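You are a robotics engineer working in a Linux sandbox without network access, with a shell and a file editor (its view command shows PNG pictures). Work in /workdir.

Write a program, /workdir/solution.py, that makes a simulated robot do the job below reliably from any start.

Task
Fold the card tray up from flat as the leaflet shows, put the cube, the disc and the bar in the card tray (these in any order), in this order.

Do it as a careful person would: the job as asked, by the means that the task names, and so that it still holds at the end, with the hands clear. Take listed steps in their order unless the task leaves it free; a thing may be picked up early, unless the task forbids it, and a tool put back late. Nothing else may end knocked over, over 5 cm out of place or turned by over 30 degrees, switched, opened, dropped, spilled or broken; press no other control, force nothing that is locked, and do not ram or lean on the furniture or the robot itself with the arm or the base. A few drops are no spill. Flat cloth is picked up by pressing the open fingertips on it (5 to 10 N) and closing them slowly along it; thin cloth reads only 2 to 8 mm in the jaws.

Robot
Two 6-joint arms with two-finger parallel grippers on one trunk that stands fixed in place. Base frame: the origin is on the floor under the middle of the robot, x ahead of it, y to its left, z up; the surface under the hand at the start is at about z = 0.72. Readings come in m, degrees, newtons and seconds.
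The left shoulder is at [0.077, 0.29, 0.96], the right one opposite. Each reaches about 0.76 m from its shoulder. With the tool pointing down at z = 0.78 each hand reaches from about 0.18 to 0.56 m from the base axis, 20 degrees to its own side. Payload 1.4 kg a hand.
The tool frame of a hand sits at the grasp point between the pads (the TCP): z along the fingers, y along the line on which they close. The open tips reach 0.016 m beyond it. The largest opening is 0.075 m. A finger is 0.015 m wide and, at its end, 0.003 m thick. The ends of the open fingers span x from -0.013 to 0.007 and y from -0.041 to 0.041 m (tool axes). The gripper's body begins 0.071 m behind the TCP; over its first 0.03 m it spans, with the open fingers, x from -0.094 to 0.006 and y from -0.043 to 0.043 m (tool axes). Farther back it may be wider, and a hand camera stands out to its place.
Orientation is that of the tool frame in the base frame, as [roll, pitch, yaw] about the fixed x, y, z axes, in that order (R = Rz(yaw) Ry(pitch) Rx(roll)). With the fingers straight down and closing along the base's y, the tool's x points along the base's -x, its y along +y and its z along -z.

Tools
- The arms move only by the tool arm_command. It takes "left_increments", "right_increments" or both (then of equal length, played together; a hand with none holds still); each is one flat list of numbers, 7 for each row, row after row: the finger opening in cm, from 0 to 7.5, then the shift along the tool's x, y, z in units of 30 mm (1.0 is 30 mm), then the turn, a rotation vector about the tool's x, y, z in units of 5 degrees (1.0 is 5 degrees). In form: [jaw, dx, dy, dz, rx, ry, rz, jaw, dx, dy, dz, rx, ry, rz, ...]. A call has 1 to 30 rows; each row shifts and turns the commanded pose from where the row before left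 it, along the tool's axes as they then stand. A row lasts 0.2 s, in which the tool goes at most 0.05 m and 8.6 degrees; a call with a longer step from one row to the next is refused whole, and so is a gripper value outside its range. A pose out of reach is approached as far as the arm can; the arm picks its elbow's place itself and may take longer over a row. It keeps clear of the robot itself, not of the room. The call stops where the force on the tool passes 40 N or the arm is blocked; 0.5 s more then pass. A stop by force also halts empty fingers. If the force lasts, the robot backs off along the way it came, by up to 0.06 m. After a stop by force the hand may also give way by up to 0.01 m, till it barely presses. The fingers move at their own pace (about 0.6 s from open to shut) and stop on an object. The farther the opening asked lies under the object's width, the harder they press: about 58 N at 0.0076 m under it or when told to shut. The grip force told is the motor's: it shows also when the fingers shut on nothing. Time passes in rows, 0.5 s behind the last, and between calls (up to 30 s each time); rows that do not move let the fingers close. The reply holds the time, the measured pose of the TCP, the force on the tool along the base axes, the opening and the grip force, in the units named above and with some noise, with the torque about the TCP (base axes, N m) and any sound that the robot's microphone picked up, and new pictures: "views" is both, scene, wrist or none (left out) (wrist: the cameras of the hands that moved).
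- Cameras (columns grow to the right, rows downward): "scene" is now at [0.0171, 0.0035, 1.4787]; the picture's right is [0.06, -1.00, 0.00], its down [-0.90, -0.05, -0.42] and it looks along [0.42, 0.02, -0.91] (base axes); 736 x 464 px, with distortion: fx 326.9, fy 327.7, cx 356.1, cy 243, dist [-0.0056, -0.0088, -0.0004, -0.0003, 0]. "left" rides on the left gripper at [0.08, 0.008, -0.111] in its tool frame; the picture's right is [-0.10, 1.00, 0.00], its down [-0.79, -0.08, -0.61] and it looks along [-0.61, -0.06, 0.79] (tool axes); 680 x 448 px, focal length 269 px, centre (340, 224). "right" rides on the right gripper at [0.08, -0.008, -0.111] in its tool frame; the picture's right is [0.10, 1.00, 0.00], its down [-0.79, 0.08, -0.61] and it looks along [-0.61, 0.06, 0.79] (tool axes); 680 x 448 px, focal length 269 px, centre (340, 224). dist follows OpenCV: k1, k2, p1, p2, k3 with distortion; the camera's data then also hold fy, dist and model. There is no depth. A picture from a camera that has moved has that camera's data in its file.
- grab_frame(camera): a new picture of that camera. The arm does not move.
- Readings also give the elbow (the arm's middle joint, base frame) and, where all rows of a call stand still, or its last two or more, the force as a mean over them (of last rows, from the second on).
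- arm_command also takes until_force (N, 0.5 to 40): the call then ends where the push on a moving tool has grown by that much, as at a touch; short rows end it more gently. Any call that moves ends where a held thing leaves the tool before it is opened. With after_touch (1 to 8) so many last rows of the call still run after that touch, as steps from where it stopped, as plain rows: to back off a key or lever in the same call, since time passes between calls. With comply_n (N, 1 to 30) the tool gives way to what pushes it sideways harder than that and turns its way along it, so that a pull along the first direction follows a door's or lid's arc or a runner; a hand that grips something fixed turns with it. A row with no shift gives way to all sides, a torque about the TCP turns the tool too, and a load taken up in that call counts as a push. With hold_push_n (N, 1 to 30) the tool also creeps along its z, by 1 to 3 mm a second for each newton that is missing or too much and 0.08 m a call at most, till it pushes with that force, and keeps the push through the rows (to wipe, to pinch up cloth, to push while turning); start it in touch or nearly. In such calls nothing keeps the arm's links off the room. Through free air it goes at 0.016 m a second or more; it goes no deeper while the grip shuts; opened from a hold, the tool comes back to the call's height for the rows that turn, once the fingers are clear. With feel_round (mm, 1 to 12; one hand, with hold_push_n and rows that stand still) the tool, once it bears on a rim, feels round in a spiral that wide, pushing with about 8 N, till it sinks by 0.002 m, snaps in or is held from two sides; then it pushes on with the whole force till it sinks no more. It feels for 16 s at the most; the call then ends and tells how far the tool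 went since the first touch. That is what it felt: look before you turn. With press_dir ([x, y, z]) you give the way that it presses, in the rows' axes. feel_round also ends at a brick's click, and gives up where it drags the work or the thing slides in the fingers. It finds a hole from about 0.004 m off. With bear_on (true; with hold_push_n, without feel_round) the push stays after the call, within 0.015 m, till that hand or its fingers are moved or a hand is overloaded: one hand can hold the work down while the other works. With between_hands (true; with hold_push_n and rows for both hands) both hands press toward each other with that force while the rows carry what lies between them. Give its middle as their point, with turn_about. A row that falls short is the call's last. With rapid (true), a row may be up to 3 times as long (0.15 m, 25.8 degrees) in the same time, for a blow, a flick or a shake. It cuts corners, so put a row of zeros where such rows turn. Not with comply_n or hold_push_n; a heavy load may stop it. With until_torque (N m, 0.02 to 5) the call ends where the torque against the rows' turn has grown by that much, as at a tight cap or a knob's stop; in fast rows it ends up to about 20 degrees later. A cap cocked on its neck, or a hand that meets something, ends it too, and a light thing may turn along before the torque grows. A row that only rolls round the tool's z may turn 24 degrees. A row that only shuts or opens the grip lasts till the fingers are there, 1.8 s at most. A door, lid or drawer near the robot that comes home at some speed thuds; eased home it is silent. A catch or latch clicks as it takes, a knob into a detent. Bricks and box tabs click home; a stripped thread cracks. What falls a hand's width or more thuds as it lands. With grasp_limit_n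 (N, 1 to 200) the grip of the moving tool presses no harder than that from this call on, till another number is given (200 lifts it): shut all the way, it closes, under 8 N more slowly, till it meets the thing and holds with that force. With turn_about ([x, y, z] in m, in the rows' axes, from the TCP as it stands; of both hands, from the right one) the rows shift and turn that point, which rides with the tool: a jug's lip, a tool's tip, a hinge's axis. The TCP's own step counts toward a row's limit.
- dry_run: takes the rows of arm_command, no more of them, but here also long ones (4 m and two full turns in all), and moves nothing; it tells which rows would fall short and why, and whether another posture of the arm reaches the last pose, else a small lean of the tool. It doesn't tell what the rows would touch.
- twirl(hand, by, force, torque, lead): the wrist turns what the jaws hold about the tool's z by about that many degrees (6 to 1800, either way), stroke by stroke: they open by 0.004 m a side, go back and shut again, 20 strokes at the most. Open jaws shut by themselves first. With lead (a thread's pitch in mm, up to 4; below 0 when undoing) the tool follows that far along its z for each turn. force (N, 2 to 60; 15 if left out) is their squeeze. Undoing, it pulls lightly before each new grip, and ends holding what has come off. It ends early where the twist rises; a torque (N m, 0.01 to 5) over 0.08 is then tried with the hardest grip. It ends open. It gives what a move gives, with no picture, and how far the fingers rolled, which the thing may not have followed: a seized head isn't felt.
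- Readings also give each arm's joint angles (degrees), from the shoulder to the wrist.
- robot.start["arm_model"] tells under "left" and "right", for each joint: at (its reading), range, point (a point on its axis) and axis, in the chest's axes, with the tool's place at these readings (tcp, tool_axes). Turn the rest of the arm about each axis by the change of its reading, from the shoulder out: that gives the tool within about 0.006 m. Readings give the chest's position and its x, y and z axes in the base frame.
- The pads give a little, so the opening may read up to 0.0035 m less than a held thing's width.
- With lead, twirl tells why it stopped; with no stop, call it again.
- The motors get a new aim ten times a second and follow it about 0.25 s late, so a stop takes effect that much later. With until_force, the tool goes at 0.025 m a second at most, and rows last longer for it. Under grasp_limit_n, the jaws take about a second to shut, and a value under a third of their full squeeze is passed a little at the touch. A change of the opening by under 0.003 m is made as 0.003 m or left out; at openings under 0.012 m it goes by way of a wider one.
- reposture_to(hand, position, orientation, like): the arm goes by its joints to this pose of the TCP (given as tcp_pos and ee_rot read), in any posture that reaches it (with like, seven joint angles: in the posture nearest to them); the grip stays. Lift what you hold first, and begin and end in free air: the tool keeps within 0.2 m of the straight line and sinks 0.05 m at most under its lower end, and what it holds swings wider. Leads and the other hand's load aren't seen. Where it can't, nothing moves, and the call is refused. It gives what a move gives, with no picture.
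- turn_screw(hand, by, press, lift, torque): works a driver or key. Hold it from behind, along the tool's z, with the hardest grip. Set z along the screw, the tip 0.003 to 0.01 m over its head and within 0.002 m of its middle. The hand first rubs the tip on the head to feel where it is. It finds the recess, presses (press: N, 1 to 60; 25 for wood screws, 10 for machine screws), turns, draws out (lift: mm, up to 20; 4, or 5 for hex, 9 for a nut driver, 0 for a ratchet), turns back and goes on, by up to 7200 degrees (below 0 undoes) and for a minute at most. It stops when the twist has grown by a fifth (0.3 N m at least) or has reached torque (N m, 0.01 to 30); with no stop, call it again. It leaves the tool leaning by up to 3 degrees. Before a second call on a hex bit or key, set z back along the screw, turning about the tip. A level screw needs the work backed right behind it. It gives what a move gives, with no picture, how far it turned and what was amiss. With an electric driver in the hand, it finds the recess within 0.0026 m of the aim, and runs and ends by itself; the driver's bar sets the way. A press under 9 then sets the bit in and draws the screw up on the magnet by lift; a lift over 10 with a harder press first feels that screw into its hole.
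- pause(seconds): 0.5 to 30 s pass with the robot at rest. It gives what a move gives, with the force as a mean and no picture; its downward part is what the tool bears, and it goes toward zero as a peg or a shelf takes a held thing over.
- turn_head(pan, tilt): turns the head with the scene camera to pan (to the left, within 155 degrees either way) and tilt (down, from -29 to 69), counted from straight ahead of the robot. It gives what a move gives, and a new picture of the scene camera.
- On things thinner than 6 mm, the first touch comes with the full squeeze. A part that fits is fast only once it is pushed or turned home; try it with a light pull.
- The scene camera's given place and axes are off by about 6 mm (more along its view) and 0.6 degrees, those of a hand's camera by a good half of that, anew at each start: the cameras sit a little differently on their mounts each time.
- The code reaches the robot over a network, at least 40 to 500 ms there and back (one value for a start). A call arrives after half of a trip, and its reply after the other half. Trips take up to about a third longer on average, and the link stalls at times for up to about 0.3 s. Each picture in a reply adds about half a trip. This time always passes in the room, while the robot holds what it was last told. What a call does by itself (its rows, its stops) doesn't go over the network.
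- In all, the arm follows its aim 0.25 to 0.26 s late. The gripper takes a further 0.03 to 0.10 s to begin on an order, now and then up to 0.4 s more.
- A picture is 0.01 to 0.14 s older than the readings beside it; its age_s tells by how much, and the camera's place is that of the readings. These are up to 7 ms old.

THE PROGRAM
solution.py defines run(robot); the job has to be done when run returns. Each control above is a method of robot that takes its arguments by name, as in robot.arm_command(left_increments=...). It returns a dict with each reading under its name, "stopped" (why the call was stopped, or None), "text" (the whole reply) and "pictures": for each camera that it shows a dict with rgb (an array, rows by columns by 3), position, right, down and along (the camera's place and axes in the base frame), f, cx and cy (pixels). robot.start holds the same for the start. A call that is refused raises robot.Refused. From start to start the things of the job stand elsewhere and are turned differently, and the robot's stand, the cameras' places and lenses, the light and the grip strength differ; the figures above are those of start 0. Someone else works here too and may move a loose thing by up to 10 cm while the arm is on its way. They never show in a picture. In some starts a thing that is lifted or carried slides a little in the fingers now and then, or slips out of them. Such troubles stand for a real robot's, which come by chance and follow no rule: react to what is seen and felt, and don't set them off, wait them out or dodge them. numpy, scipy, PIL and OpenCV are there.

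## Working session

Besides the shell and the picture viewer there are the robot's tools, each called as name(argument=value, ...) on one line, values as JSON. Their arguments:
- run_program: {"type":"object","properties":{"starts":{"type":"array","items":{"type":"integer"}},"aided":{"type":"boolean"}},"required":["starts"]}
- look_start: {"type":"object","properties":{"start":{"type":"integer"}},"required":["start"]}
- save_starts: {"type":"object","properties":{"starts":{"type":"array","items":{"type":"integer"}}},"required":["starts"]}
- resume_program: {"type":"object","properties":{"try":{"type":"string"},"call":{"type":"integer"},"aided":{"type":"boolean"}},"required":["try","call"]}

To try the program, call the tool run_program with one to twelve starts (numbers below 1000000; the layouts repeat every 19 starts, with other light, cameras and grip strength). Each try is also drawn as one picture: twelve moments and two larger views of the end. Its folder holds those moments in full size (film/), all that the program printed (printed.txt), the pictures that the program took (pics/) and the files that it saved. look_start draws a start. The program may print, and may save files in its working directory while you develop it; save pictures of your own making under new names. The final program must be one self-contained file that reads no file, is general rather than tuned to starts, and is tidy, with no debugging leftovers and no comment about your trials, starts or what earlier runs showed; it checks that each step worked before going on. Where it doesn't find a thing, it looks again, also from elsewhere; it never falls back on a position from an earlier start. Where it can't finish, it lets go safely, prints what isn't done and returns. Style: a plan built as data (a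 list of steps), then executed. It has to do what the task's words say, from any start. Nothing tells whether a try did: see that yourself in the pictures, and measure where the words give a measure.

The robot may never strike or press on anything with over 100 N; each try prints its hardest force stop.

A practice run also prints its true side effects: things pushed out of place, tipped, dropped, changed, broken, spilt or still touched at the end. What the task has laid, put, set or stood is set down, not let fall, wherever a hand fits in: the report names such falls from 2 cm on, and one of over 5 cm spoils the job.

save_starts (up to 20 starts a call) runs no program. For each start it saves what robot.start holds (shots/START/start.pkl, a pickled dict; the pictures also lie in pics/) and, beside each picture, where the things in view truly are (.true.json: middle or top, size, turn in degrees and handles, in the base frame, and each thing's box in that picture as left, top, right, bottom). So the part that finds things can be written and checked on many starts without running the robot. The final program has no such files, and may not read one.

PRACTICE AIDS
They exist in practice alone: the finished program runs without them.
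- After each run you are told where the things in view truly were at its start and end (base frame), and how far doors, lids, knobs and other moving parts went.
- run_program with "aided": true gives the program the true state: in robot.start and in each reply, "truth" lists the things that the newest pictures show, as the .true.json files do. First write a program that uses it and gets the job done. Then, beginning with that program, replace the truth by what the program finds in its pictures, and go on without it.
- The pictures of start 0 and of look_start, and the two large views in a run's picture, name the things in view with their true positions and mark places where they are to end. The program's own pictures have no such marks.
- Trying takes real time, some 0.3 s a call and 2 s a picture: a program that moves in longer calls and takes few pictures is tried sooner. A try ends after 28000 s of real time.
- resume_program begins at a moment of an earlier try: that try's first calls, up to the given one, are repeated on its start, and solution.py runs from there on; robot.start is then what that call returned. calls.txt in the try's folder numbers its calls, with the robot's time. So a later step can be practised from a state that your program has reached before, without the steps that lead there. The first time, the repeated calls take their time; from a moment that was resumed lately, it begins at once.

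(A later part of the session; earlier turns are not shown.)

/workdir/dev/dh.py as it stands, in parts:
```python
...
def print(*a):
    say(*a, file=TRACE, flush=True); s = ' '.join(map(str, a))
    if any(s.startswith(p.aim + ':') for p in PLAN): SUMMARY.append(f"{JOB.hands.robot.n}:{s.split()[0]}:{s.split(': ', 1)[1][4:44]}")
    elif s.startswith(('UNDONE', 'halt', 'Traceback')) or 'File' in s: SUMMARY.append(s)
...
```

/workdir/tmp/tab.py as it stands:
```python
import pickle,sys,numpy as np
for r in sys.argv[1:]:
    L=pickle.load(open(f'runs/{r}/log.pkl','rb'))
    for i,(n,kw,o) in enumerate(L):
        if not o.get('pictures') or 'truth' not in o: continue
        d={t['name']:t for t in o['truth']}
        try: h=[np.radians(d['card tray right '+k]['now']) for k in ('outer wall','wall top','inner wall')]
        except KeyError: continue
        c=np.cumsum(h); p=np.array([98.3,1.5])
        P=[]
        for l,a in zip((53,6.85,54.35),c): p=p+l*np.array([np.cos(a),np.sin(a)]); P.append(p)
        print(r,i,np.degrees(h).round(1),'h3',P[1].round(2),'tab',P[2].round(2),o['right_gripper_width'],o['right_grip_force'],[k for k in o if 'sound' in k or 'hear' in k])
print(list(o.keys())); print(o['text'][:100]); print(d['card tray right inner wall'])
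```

```bash
cd /workdir; grep -E "^[0-9]+ t[0-9]+ roll.* t[+-] [0-9]+/(8[0-9])" runs/*/trace.txt | cut -c1-260; grep -h "heard" runs/*/trace.txt | sed 's/\[[0-9]*\]//' | sort | uniq -c
```

```text
runs/078_start3/trace.txt:474 t1317 roll r2@450 l37@454 q1.00 (0.432,-0.146,119) err [-0.7 -3.3] -0 w+ 90/88 o+ 90/89 t+ 90/89 i+ 90/90 
runs/078_start3/trace.txt:518 t1447 roll l2@497 r37@501 q0.94 (0.455,-0.080,90) err [-0. -1.] 0 w- 90/89 o- 90/90 t- 90/89 i- 90/90 
runs/078_start5/trace.txt:448 t1360 roll r2@426 l37@429 q1.00 (0.353,-0.045,-90) err [ 1.2 -1.8] -0 e-+ 90/90 o- 90/90 t- 90/89 i- 90/90 
runs/082_start19/trace.txt:466 t1408 roll r2@435 l37@443 q0.98 (0.329,-0.096,92) err [1.1 1.2] 0 w- 90/88 w+ 90/88 e-+ 90/87 o+ 90/89 t+ 90/89 i+ 90/90 
runs/082_start21/trace.txt:460 t1298 roll r2@435 l37@439 q0.99 (0.349,-0.139,92) err [-10.4  -1.9] 0 w+ 90/88 e-+ 90/88 o+ 90/89 t+ 90/88 i+ 90/91 
runs/082_start27/trace.txt:370 t1244 roll r2@342 l37@348 q0.94 (0.350,-0.227,95) err [-4.6 -5.9] -0 w- 90/88 o+ 90/90 t+ 90/84 i+ 90/95 
runs/082_start30/trace.txt:445 t1412 roll r2@418 l37@423 q1.00 (0.373,-0.041,-89) err [-3.3 -0.2] -0 o- 90/90 t- 90/88 i- 90/92 
runs/082_start33/trace.txt:453 t1352 roll r2@421 l37@428 q1.00 (0.487,-0.046,-98) err [-0.8 -0.9] 0 o- 90/90 t- 90/84 i- 90/95 
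runs/082_start37/trace.txt:466 t1497 roll r2@438 l37@446 q1.00 (0.426,-0.045,-94) err [3.3 1.5] 0 o- 90/90 t- 90/88 i- 90/91 
runs/084_start42/trace.txt:482 t1324 roll l2@460 r40@466 q0.99 (0.329,-0.183,-88) err [ 6.5 -2.9] -0 w- 90/88 w+ 90/88 e-+ 90/82 o+ 90/90 t+ 90/81 i+ 90/98 
runs/084_start66/trace.txt:534 t1511 roll l2@510 r40@518 q1.00 (0.374,-0.214,81) err [-6.6  0.3] 0 w- 90/89 o- 90/90 t- 90/80 i- 90/99 
     75     heard: click, click
```

```bash
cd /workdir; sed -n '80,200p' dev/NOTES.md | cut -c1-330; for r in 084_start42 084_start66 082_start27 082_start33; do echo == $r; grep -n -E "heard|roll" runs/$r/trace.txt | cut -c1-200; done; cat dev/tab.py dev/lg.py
```

```text
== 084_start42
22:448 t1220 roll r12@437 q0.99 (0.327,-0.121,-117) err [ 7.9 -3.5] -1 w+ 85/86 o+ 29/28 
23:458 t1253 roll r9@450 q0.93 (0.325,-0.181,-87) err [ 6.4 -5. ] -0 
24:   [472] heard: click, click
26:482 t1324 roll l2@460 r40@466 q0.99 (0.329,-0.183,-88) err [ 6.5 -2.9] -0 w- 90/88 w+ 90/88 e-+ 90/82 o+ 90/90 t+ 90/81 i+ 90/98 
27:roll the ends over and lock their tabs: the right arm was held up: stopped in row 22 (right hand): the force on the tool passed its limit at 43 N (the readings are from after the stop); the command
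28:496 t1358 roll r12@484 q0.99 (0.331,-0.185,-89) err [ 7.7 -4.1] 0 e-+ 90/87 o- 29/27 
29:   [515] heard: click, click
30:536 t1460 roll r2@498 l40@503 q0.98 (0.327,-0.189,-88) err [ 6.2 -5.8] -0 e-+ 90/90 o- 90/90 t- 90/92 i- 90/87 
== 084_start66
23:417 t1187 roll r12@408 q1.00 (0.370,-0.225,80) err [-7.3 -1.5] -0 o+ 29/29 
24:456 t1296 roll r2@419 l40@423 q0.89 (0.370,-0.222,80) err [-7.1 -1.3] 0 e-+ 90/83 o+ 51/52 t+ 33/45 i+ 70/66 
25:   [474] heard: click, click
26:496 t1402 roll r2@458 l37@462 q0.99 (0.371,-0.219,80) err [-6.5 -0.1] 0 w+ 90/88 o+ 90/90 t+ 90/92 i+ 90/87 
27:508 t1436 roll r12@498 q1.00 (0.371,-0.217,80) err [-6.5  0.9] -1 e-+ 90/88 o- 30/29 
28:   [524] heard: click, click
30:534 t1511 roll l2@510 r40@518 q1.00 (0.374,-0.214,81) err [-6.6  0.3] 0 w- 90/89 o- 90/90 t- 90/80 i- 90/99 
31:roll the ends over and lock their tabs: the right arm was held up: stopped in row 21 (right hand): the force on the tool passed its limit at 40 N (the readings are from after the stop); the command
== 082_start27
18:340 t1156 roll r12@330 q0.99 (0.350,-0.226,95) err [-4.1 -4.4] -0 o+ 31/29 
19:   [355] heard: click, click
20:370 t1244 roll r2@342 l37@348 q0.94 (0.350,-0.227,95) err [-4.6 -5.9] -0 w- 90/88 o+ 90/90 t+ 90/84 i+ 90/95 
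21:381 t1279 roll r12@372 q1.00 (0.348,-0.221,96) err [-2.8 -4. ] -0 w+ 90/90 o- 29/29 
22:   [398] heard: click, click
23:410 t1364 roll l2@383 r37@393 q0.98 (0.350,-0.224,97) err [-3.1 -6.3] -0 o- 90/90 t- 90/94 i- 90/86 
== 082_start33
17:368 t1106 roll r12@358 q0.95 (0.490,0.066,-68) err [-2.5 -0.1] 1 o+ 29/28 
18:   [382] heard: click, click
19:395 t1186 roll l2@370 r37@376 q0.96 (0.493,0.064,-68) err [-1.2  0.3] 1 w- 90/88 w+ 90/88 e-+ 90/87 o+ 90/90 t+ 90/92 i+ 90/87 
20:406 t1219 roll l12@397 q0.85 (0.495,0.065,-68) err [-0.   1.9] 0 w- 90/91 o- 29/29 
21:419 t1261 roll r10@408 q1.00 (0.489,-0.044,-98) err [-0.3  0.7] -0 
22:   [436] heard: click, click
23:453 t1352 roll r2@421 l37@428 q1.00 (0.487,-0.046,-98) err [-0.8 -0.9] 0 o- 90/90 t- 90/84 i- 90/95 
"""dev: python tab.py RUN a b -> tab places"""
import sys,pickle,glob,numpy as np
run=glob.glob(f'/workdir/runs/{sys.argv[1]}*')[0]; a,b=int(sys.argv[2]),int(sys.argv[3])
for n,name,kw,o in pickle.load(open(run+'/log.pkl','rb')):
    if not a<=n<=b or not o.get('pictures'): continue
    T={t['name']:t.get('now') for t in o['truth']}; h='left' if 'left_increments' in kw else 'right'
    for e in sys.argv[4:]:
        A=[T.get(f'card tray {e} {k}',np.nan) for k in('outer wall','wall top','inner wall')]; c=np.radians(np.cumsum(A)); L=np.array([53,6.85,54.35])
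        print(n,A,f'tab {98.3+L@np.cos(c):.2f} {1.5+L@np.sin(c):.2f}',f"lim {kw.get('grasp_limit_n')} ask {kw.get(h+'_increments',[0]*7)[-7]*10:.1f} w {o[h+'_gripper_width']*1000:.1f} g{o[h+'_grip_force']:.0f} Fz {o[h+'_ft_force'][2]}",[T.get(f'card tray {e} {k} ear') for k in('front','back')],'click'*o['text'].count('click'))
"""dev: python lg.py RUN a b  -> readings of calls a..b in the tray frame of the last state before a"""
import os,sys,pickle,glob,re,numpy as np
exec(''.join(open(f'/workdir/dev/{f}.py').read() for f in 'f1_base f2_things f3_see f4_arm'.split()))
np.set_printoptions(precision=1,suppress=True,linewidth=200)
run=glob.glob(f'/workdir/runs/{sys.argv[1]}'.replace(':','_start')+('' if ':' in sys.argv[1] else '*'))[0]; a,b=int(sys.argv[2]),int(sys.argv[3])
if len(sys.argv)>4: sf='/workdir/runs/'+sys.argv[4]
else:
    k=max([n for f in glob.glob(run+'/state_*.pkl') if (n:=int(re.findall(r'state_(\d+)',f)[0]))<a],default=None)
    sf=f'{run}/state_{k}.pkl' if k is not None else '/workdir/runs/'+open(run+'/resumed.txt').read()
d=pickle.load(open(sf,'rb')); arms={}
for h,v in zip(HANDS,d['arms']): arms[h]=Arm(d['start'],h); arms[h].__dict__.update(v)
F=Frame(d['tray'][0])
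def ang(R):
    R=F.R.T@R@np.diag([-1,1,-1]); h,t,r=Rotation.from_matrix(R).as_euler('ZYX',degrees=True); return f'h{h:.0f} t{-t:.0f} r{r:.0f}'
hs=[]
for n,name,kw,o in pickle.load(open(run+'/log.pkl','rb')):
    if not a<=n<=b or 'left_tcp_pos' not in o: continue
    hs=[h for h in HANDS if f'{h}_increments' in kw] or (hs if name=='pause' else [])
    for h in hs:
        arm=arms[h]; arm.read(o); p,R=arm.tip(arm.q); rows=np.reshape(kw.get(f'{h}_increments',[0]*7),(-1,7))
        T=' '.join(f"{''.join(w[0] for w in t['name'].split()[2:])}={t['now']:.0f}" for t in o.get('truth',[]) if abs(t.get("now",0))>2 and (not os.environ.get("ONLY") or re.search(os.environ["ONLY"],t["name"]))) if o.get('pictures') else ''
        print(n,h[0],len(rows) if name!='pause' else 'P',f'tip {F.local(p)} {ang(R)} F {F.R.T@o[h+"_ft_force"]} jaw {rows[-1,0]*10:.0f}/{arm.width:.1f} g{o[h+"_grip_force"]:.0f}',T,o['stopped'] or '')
```

```bash
cd /workdir; cat > solution.py <<'E'
def run(robot):
    s = robot.start
    print({k: s.get(k) for k in ('time_s', 'left_tcp_pos', 'left_ft_force', 'left_gripper_width', 'right_tcp_pos', 'right_ft_force', 'stopped')})
    K = {}
    for cam in ('scene', 'left', 'right'):
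        o = robot.grab_frame(camera=cam)
        K.update({t['name']: t for t in o.get('truth', [])})
    print([(n[10:], t.get('now'), t.get('centre')) for n, t in K.items() if n in ('card tray', 'card tray right wall top', 'card tray right inner wall')])
E
```

```text
(no output)
```

resume_program(try="105_start150", call=433, aided=true)

```text
start 150: the program ran to its end; ended at 1279 s after 3 calls; force stops 0; side effects: lab tray is still touched; picture: runs/109_start150/film.png
truly, at the start (base frame, m): card tray middle [0.318, -0.131, 0.721], turned -165.0 degrees; cube middle [0.403, 0.051, 0.736], turned -155.0 degrees; card tray inside top [0.319, -0.135, 0.723], turned -165.0 degrees; disc middle [0.579, -0.029, 0.73], turned 83.0 degrees; bar middle [0.715, 0.043, 0.729], turned -137.0 degrees; card tray front wall middle [0.296, -0.046, 0.721], turned to 0.0 degrees (shut 90.0, open 0.0); card tray back wall middle [0.341, -0.217, 0.721], turned to 0.0 degrees (shut 90.0, open 0.0); card tray right outer wall middle [0.197, -0.163, 0.721], turned to 0.0 degrees (shut 90.0, open 0.0); card tray right back ear middle [0.222, -0.246, 0.721], turned to 0.0 degrees (shut 90.0, open 0.0); card tray right wall top middle [0.169, -0.171, 0.721], turned to 0.0 degrees (shut 90.0, open 0.0); card tray right front ear middle [0.178, -0.078, 0.721], turned to 0.0 degrees (shut 90.0, open 0.0); card tray left front ear middle [0.414, -0.017, 0.721], turned to 0.0 degrees (shut 90.0, open 0.0); card tray right inner wall middle [0.14, -0.178, 0.721], turned to 0.0 degrees (shut 90.0, open 0.0); card tray left outer wall middle [0.439, -0.1, 0.721], turned to 0.0 degrees (shut 90.0, open 0.0); card tray left back ear middle [0.458, -0.184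, 0.721], turned to 0.0 degrees (shut 90.0, open 0.0); card tray left wall top middle [0.468, -0.092, 0.721], turned to 0.0 degrees (shut 90.0, open 0.0)
truly, at the end (base frame, m): card tray middle [0.369, -0.219, 0.721], turned 92.0 degrees; cube middle [0.403, 0.051, 0.736], turned -155.0 degrees; card tray inside top [0.365, -0.219, 0.723], turned 92.0 degrees; disc middle [0.579, -0.029, 0.73], turned 83.0 degrees; bar middle [0.715, 0.043, 0.729], turned -137.0 degrees; card tray right wall top middle [0.365, -0.124, 0.775], turned to 87.0 degrees (shut 90.0, open 0.0); card tray left back ear middle [0.337, -0.315, 0.748], turned to 90.3 degrees (shut 90.0, open 0.0); card tray left front ear middle [0.407, -0.312, 0.748], turned to 90.2 degrees (shut 90.0, open 0.0); card tray right inner wall middle [0.365, -0.127, 0.749], turned to 92.2 degrees (shut 90.0, open 0.0); card tray right outer wall middle [0.365, -0.12, 0.748], turned to 89.4 degrees (shut 90.0, open 0.0); card tray right back ear middle [0.33, -0.125, 0.748], turned to 89.5 degrees (shut 90.0, open 0.0); card tray left outer wall middle [0.373, -0.344, 0.722], turned to 0.2 degrees (shut 90.0, open 0.0); card tray right front ear middle [0.4, -0.122, 0.748], turned to 89.5 degrees (shut 90.0, open 0.0); card tray back wall middle [0.306, -0.221, 0.748], turned to 88.0 degrees (shut 90.0, open 0.0); card tray front wall middle [0.431, -0.217, 0.748], turned to 88.0 degrees (shut 90.0, open 0.0); card tray left wall top middle [0.374, -0.373, 0.722], turned to 0.5 degrees (shut 90.0, open 0.0)
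truly, parts that move: card tray front wall turns from 90 (shut) to 0 (open) degrees: 0 at the start, 0 to 88 on the way, 88 at the end; card tray back wall turns from 90 (shut) to 0 (open) degrees: 0 at the start, 0 to 88 on the way, 88 at the end; card tray right outer wall turns from 90 (shut) to 0 (open) degrees: 0 at the start, 0 to 90.5 on the way, 89.4 at the end; card tray right back ear turns from 90 (shut) to 0 (open) degrees: 0 at the start, 0 to 90.1 on the way, 89.5 at the end; card tray right wall top turns from 90 (shut) to 0 (open) degrees: 0 at the start, 0 to 88.3 on the way, 87 at the end; card tray right front ear turns from 90 (shut) to 0 (open) degrees: 0 at the start, 0 to 90.1 on the way, 89.5 at the end; card tray left front ear turns from 90 (shut) to 0 (open) degrees: 0 at the start, 0 to 90.2 on the way, 90.2 at the end; card tray right inner wall turns from 90 (shut) to 0 (open) degrees: 0 at the start, 0 to 95.6 on the way, 92.2 at the end
{'time_s': 1278.4, 'left_tcp_pos': [0.3614, -0.1322, 0.8065], 'left_ft_force': [-5.8, 9.6, 0.9], 'left_gripper_width': 0.0, 'right_tcp_pos': [0.3646, -0.276, 0.737], 'right_ft_force': [-3.3, -2.6, 13.7], 'stopped': None}
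[('', None, [0.369, -0.219, 0.721]), ('right wall top', 87.0, [0.365, -0.124, 0.775]), ('right inner wall', 92.2, [0.365, -0.127, 0.749])]
```

resume_program(try="105_start150", call=436, aided=true)

```text
start 150: the program ran to its end; ended at 1285 s after 3 calls; force stops 0; side effects: none; picture: runs/110_start150/film.png
truly, at the start (base frame, m): card tray middle [0.318, -0.131, 0.721], turned -165.0 degrees; cube middle [0.403, 0.051, 0.736], turned -155.0 degrees; card tray inside top [0.319, -0.135, 0.723], turned -165.0 degrees; disc middle [0.579, -0.029, 0.73], turned 83.0 degrees; bar middle [0.715, 0.043, 0.729], turned -137.0 degrees; card tray front wall middle [0.296, -0.046, 0.721], turned to 0.0 degrees (shut 90.0, open 0.0); card tray back wall middle [0.341, -0.217, 0.721], turned to 0.0 degrees (shut 90.0, open 0.0); card tray right outer wall middle [0.197, -0.163, 0.721], turned to 0.0 degrees (shut 90.0, open 0.0); card tray right back ear middle [0.222, -0.246, 0.721], turned to 0.0 degrees (shut 90.0, open 0.0); card tray right wall top middle [0.169, -0.171, 0.721], turned to 0.0 degrees (shut 90.0, open 0.0); card tray right front ear middle [0.178, -0.078, 0.721], turned to 0.0 degrees (shut 90.0, open 0.0); card tray left front ear middle [0.414, -0.017, 0.721], turned to 0.0 degrees (shut 90.0, open 0.0); card tray right inner wall middle [0.14, -0.178, 0.721], turned to 0.0 degrees (shut 90.0, open 0.0); card tray left outer wall middle [0.439, -0.1, 0.721], turned to 0.0 degrees (shut 90.0, open 0.0); card tray left back ear middle [0.458, -0.184, 0.721], turned to 0.0 degrees (shut 90.0, open 0.0); card tray left wall top middle [0.468, -0.092, 0.721], turned to 0.0 degrees (shut 90.0, open 0.0)
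truly, at the end (base frame, m): card tray middle [0.369, -0.215, 0.721], turned 92.0 degrees; cube middle [0.403, 0.051, 0.736], turned -155.0 degrees; card tray inside top [0.365, -0.215, 0.723], turned 92.0 degrees; disc middle [0.579, -0.029, 0.73], turned 83.0 degrees; bar middle [0.715, 0.043, 0.729], turned -137.0 degrees; card tray right wall top middle [0.365, -0.12, 0.775], turned to 79.0 degrees (shut 90.0, open 0.0); card tray right inner wall middle [0.366, -0.124, 0.75], turned to 100.0 degrees (shut 90.0, open 0.0); card tray right outer wall middle [0.365, -0.117, 0.748], turned to 89.6 degrees (shut 90.0, open 0.0); card tray right back ear middle [0.33, -0.122, 0.748], turned to 89.5 degrees (shut 90.0, open 0.0); card tray right front ear middle [0.401, -0.119, 0.748], turned to 89.5 degrees (shut 90.0, open 0.0); card tray back wall middle [0.307, -0.218, 0.748], turned to 88.0 degrees (shut 90.0, open 0.0); card tray left back ear middle [0.338, -0.311, 0.748], turned to 90.3 degrees (shut 90.0, open 0.0); card tray left front ear middle [0.409, -0.31, 0.748], turned to 87.5 degrees (shut 90.0, open 0.0); card tray front wall middle [0.432, -0.213, 0.748], turned to 88.1 degrees (shut 90.0, open 0.0); card tray left outer wall middle [0.375, -0.34, 0.722], turned to 0.5 degrees (shut 90.0, open 0.0); card tray left wall top middle [0.376, -0.37, 0.722], turned to 0.5 degrees (shut 90.0, open 0.0)
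truly, parts that move: card tray front wall turns from 90 (shut) to 0 (open) degrees: 0 at the start, 0 to 88.1 on the way, 88.1 at the end; card tray back wall turns from 90 (shut) to 0 (open) degrees: 0 at the start, 0 to 88 on the way, 88 at the end; card tray right outer wall turns from 90 (shut) to 0 (open) degrees: 0 at the start, 0 to 90.5 on the way, 89.6 at the end; card tray right back ear turns from 90 (shut) to 0 (open) degrees: 0 at the start, 0 to 90.1 on the way, 89.5 at the end; card tray right wall top turns from 90 (shut) to 0 (open) degrees: 0 at the start, 0 to 93.9 on the way, 79 at the end; card tray right front ear turns from 90 (shut) to 0 (open) degrees: 0 at the start, 0 to 90.1 on the way, 89.5 at the end; card tray left front ear turns from 90 (shut) to 0 (open) degrees: 0 at the start, 0 to 90.2 on the way, 87.5 at the end; card tray right inner wall turns from 90 (shut) to 0 (open) degrees: 0 at the start, 0 to 100 on the way, 100 at the end
{'time_s': 1284.1, 'left_tcp_pos': [0.3591, -0.1334, 0.839], 'left_ft_force': [-0.5, 0.4, -1.7], 'left_gripper_width': 0.0, 'right_tcp_pos': [0.372, -0.2733, 0.868], 'right_ft_force': [0.8, -0.2, -2.2], 'stopped': None}
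[('', None, [0.369, -0.215, 0.721]), ('right wall top', 79.0, [0.365, -0.12, 0.775]), ('right inner wall', 100.0, [0.366, -0.124, 0.75])]
```

resume_program(try="105_start150", call=434, aided=true)

```text
start 150: the program ran to its end; ended at 1282 s after 3 calls; force stops 0; side effects: lab tray is still touched; lab tray right inner is still touched; lab tray right roll is still touched; picture: runs/111_start150/film.png
truly, at the start (base frame, m): card tray middle [0.318, -0.131, 0.721], turned -165.0 degrees; cube middle [0.403, 0.051, 0.736], turned -155.0 degrees; card tray inside top [0.319, -0.135, 0.723], turned -165.0 degrees; disc middle [0.579, -0.029, 0.73], turned 83.0 degrees; bar middle [0.715, 0.043, 0.729], turned -137.0 degrees; card tray front wall middle [0.296, -0.046, 0.721], turned to 0.0 degrees (shut 90.0, open 0.0); card tray back wall middle [0.341, -0.217, 0.721], turned to 0.0 degrees (shut 90.0, open 0.0); card tray right outer wall middle [0.197, -0.163, 0.721], turned to 0.0 degrees (shut 90.0, open 0.0); card tray right back ear middle [0.222, -0.246, 0.721], turned to 0.0 degrees (shut 90.0, open 0.0); card tray right wall top middle [0.169, -0.171, 0.721], turned to 0.0 degrees (shut 90.0, open 0.0); card tray right front ear middle [0.178, -0.078, 0.721], turned to 0.0 degrees (shut 90.0, open 0.0); card tray left front ear middle [0.414, -0.017, 0.721], turned to 0.0 degrees (shut 90.0, open 0.0); card tray right inner wall middle [0.14, -0.178, 0.721], turned to 0.0 degrees (shut 90.0, open 0.0); card tray left outer wall middle [0.439, -0.1, 0.721], turned to 0.0 degrees (shut 90.0, open 0.0); card tray left back ear middle [0.458, -0.184, 0.721], turned to 0.0 degrees (shut 90.0, open 0.0); card tray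 left wall top middle [0.468, -0.092, 0.721], turned to 0.0 degrees (shut 90.0, open 0.0)
truly, at the end (base frame, m): card tray middle [0.369, -0.219, 0.721], turned 92.0 degrees; cube middle [0.403, 0.051, 0.736], turned -155.0 degrees; card tray inside top [0.365, -0.219, 0.723], turned 92.0 degrees; disc middle [0.579, -0.029, 0.73], turned 83.0 degrees; bar middle [0.715, 0.043, 0.729], turned -137.0 degrees; card tray right wall top middle [0.365, -0.124, 0.774], turned to 93.9 degrees (shut 90.0, open 0.0); card tray right inner wall middle [0.365, -0.127, 0.748], turned to 86.6 degrees (shut 90.0, open 0.0); card tray right outer wall middle [0.365, -0.121, 0.748], turned to 90.4 degrees (shut 90.0, open 0.0); card tray left back ear middle [0.337, -0.315, 0.748], turned to 90.3 degrees (shut 90.0, open 0.0); card tray right back ear middle [0.33, -0.125, 0.748], turned to 90.0 degrees (shut 90.0, open 0.0); card tray left front ear middle [0.407, -0.312, 0.748], turned to 90.2 degrees (shut 90.0, open 0.0); card tray right front ear middle [0.4, -0.123, 0.748], turned to 90.0 degrees (shut 90.0, open 0.0); card tray left outer wall middle [0.373, -0.344, 0.722], turned to 0.2 degrees (shut 90.0, open 0.0); card tray back wall middle [0.306, -0.221, 0.748], turned to 88.0 degrees (shut 90.0, open 0.0); card tray front wall middle [0.431, -0.216, 0.748], turned to 88.0 degrees (shut 90.0, open 0.0); card tray left wall top middle [0.374, -0.373, 0.722], turned to 0.5 degrees (shut 90.0, open 0.0)
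truly, parts that move: card tray front wall turns from 90 (shut) to 0 (open) degrees: 0 at the start, 0 to 88 on the way, 88 at the end; card tray back wall turns from 90 (shut) to 0 (open) degrees: 0 at the start, 0 to 88 on the way, 88 at the end; card tray right outer wall turns from 90 (shut) to 0 (open) degrees: 0 at the start, 0 to 90.5 on the way, 90.4 at the end; card tray right back ear turns from 90 (shut) to 0 (open) degrees: 0 at the start, 0 to 90.1 on the way, 90 at the end; card tray right wall top turns from 90 (shut) to 0 (open) degrees: 0 at the start, 0 to 93.9 on the way, 93.9 at the end; card tray right front ear turns from 90 (shut) to 0 (open) degrees: 0 at the start, 0 to 90.1 on the way, 90 at the end; card tray left front ear turns from 90 (shut) to 0 (open) degrees: 0 at the start, 0 to 90.2 on the way, 90.2 at the end; card tray right inner wall turns from 90 (shut) to 0 (open) degrees: 0 at the start, 0 to 95.6 on the way, 86.6 at the end
{'time_s': 1281.1, 'left_tcp_pos': [0.3607, -0.131, 0.7891], 'left_ft_force': [-2.4, 1.6, 22.9], 'left_gripper_width': 0.0, 'right_tcp_pos': [0.3648, -0.276, 0.7369], 'right_ft_force': [-3.0, -2.1, 12.1], 'stopped': None}
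[('', None, [0.369, -0.219, 0.721]), ('right wall top', 93.9, [0.365, -0.124, 0.774]), ('right inner wall', 86.6, [0.365, -0.127, 0.748])]
```

resume_program(try="105_start150", call=435, aided=true)

```text
start 150: the program ran to its end; ended at 1283 s after 3 calls; force stops 0; side effects: lab tray is still touched; picture: runs/112_start150/film.png
truly, at the start (base frame, m): card tray middle [0.318, -0.131, 0.721], turned -165.0 degrees; cube middle [0.403, 0.051, 0.736], turned -155.0 degrees; card tray inside top [0.319, -0.135, 0.723], turned -165.0 degrees; disc middle [0.579, -0.029, 0.73], turned 83.0 degrees; bar middle [0.715, 0.043, 0.729], turned -137.0 degrees; card tray front wall middle [0.296, -0.046, 0.721], turned to 0.0 degrees (shut 90.0, open 0.0); card tray back wall middle [0.341, -0.217, 0.721], turned to 0.0 degrees (shut 90.0, open 0.0); card tray right outer wall middle [0.197, -0.163, 0.721], turned to 0.0 degrees (shut 90.0, open 0.0); card tray right back ear middle [0.222, -0.246, 0.721], turned to 0.0 degrees (shut 90.0, open 0.0); card tray right wall top middle [0.169, -0.171, 0.721], turned to 0.0 degrees (shut 90.0, open 0.0); card tray right front ear middle [0.178, -0.078, 0.721], turned to 0.0 degrees (shut 90.0, open 0.0); card tray left front ear middle [0.414, -0.017, 0.721], turned to 0.0 degrees (shut 90.0, open 0.0); card tray right inner wall middle [0.14, -0.178, 0.721], turned to 0.0 degrees (shut 90.0, open 0.0); card tray left outer wall middle [0.439, -0.1, 0.721], turned to 0.0 degrees (shut 90.0, open 0.0); card tray left back ear middle [0.458, -0.184, 0.721], turned to 0.0 degrees (shut 90.0, open 0.0); card tray left wall top middle [0.468, -0.092, 0.721], turned to 0.0 degrees (shut 90.0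, open 0.0)
truly, at the end (base frame, m): card tray middle [0.369, -0.215, 0.721], turned 92.0 degrees; cube middle [0.403, 0.051, 0.736], turned -155.0 degrees; card tray inside top [0.365, -0.215, 0.723], turned 92.0 degrees; disc middle [0.579, -0.029, 0.73], turned 83.0 degrees; bar middle [0.715, 0.043, 0.729], turned -137.0 degrees; card tray left back ear middle [0.338, -0.311, 0.748], turned to 90.3 degrees (shut 90.0, open 0.0); card tray left front ear middle [0.409, -0.31, 0.748], turned to 87.5 degrees (shut 90.0, open 0.0); card tray right wall top middle [0.365, -0.12, 0.775], turned to 79.0 degrees (shut 90.0, open 0.0); card tray left outer wall middle [0.375, -0.34, 0.722], turned to 0.5 degrees (shut 90.0, open 0.0); card tray back wall middle [0.307, -0.218, 0.748], turned to 88.0 degrees (shut 90.0, open 0.0); card tray right inner wall middle [0.366, -0.124, 0.75], turned to 100.0 degrees (shut 90.0, open 0.0); card tray right outer wall middle [0.365, -0.117, 0.748], turned to 89.6 degrees (shut 90.0, open 0.0); card tray right back ear middle [0.33, -0.122, 0.748], turned to 89.5 degrees (shut 90.0, open 0.0); card tray front wall middle [0.432, -0.213, 0.748], turned to 88.1 degrees (shut 90.0, open 0.0); card tray left wall top middle [0.376, -0.37, 0.722], turned to 0.5 degrees (shut 90.0, open 0.0); card tray right front ear middle [0.401, -0.119, 0.748], turned to 89.5 degrees (shut 90.0, open 0.0)
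truly, parts that move: card tray front wall turns from 90 (shut) to 0 (open) degrees: 0 at the start, 0 to 88.1 on the way, 88.1 at the end; card tray back wall turns from 90 (shut) to 0 (open) degrees: 0 at the start, 0 to 88 on the way, 88 at the end; card tray right outer wall turns from 90 (shut) to 0 (open) degrees: 0 at the start, 0 to 90.4 on the way, 89.6 at the end; card tray right back ear turns from 90 (shut) to 0 (open) degrees: 0 at the start, 0 to 90 on the way, 89.5 at the end; card tray right wall top turns from 90 (shut) to 0 (open) degrees: 0 at the start, 0 to 93.9 on the way, 79 at the end; card tray right front ear turns from 90 (shut) to 0 (open) degrees: 0 at the start, 0 to 90 on the way, 89.5 at the end; card tray left front ear turns from 90 (shut) to 0 (open) degrees: 0 at the start, 0 to 90.2 on the way, 87.5 at the end; card tray right inner wall turns from 90 (shut) to 0 (open) degrees: 0 at the start, 0 to 100 on the way, 100 at the end
{'time_s': 1282.3, 'left_tcp_pos': [0.3616, -0.1377, 0.8282], 'left_ft_force': [2.0, -4.0, -14.3], 'left_gripper_width': 0.0, 'right_tcp_pos': [0.3631, -0.2739, 0.7411], 'right_ft_force': [-3.5, -6.3, 32.0], 'stopped': None}
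[('', None, [0.369, -0.215, 0.721]), ('right wall top', 79.0, [0.365, -0.12, 0.775]), ('right inner wall', 100.0, [0.366, -0.124, 0.75])]
```

```bash
cd /workdir; cp dev/bak/solution_104.py solution.py; cd dev; cat f7_plan.py | sed -n 1,75p; grep -n "RADII\|BALLS" f[1-8]_*.py; sed -n '/^BALLS\|^HAND_BALLS/,/^$/p' f4_arm.py; sed -n '/def balls/,/def parking_box/p' f4_arm.py
```

```text
# ---------------------------------------------------------------------------------------------------- planning

FOOTPRINT = np.concatenate([cuboid(98, 62, 0), cuboid(145, 40, 0)])      # what of the tray has to lie on the table
TRAY_AREA = np.arange(0.29, 0.52, 0.02), np.arange(-0.24, 0.07, 0.02)    # where the two hands can work on it
# Where a hand's camera may look from: the hand's heading off the arm's, its tilt and roll, and the distance.
GAZES = grid(np.arange(-100, 101, 20), np.arange(-10, 51, 10), (-20, 0, 20), (0.22, 0.28))
SIGHT = unit(np.array([-0.4, 0, 0.92]))             # a line of sight past the fingertips, in tool axes


def first(findings):
    return next(filter(None, findings), None)


def apart(poses, others):
    return norm(wrap(poses - others) * (1, 1, 0.002))


def off_centre(poses):
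    return norm(poses[..., :2] - [axis.mean() for axis in TRAY_AREA])


def boxes_of(things):
    return [box for thing in things for box in thing.boxes()]


def clearance(points, boxes):
    """For rows of points, how many mm each row keeps from all boxes."""
    return np.min([box.distance(points).min(-1) for box in boxes], 0) * 1000


def leeway(arm, stops, poses, boxes):
    """The joint aims for stops on a thing at each of its poses, and the least reach or room that they have to spare."""
    q, spare = arm.solve(*placed(stops, Frame(poses)))
    spare = spare.min(1)
    ok, gaps = spare > 0, np.array([stop.gap for stop in stops])
    spare[ok] = np.minimum(spare[ok], arm.room(q[ok], gaps, boxes + [arm.neighbour]).min(1))
    return q, spare


def choose(arms, work, poses, boxes, least):
    """For each pose of the tray, the first way to do the work there: the numbers of fold, arm and hold, or -1."""
    choice, holds = np.full((len(poses), 3), -1), {}
    for (i, fold), (k, arm) in product(enumerate(work.folds), enumerate(arms)):
        left = np.flatnonzero(choice[:, 0] < 0)
        q, spare = leeway(arm, fold, poses[left], boxes)
        for j, held in enumerate(work.holds if np.any(spare > least) else []):
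            both = (spare > least) & (choice[left, 0] < 0)
            if held:
                if (k, j) not in holds:
                    holds[k, j] = leeway(arms[1 - k], held, poses, boxes)
                both &= holds[k, j][1][left] > least
                others = arms[1 - k].balls(holds[k, j][0][left[both], -1:], held[-1].gap)
                both[both] = arm.room(q[both], np.array([stop.gap for stop in fold]), [], others).min(1) > 0
            choice[left[both]] = i, k, j
    return choice


def can_carry(arm, grip, start, goal, lift, boxes):
    return leeway(arm, carry(grip, start, goal, lift), WORLD.pose[None], boxes)[1][0] > 2


def carries(arms, thing, grips, goals, costs, boxes, lifts):
    """Ways to take the thing to one of the goals, the cheapest first: the arm, grip, goal and lift."""
    start, offers = thing.frame.pose, []
    goals = np.column_stack([goals[:, :2], start[2] + wrap(goals[:, 2] - start[2])])
    costs = costs + norm(goals[:, :2] - start[:2]) * 2 + np.abs(goals[:, 2] - start[2]) / 150
    for (rank, grip), arm in product(enumerate(grips), arms):
        spare = leeway(arm, grip, start[None], boxes)[1][0]
        if spare > 3:
            fits = np.flatnonzero(np.abs(goals[:, 2] - start[2]) < (1 if grip[2].press else 360))
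            spare = np.minimum(spare, leeway(arm, grip, goals[fits], boxes)[1])
            totals = costs[fits] + rank / len(grips) + np.maximum(12 - spare, 0) / 20
            offers += [(totals[k], arm, grip, goals[fits[k]]) for k in np.argsort(totals) if spare[k] > 3][:40]
    cloud = thing.cloud()
    for _, arm, grip, goal in sorted(offers, key=lambda offer: offer[0])[:400]:
f4_arm.py:12:RADII = np.concatenate([FINGER[:, 3], FINGER[:, 3], BODY[:, 3], WRIST[:, 3], [0.045] * 3])
f4_arm.py:137:        balls, radii = self.balls(PARKED[self.hand], OPEN)[:-3], RADII[:-3, None] + 0.015
f4_arm.py:144:        gaps = [(balls[..., FINGERS:, 2] - RADII[FINGERS:]).min(-1) > TABLE - 0.001]
f4_arm.py:145:        gaps += [(box.distance(balls) - RADII).min(-1) - 0.01 for box in (SHELF, *SHOULDERS)]
f4_arm.py:146:        gaps += [(box.distance(balls) - RADII).min(-1) for box in boxes]
f4_arm.py:148:            gaps.append((norm(balls[..., None, :] - others[..., None, :, :]) - RADII - RADII[:, None]).min((-1, -2)) - 0.012)
f5_move.py:66:            view.hide(arm.balls(arm.q, arm.width), RADII + 0.003)
    def balls(self, q, jaw):
        """The centres of the balls that cover hand and forearm."""
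        p, R, places, link = self.true(q)
        finger = FINGER[:, :3] + np.multiply.outer(jaw, [(0, 0.0005, 0)])
        hand = [p[..., None, :] + part @ R.swapaxes(-1, -2) for part in (finger, finger * (1, -1, 1), self.body)]
        wrist = places[..., 3:, :] + WRIST[:, :3] @ link.swapaxes(-1, -2)
        forearm = np.array([(3, 0), (2, 1), (1, 2)]) / 3 @ places[..., 1:3, :]
        return np.concatenate([*hand, wrist, forearm], -2)

    def parking_box(self):
```

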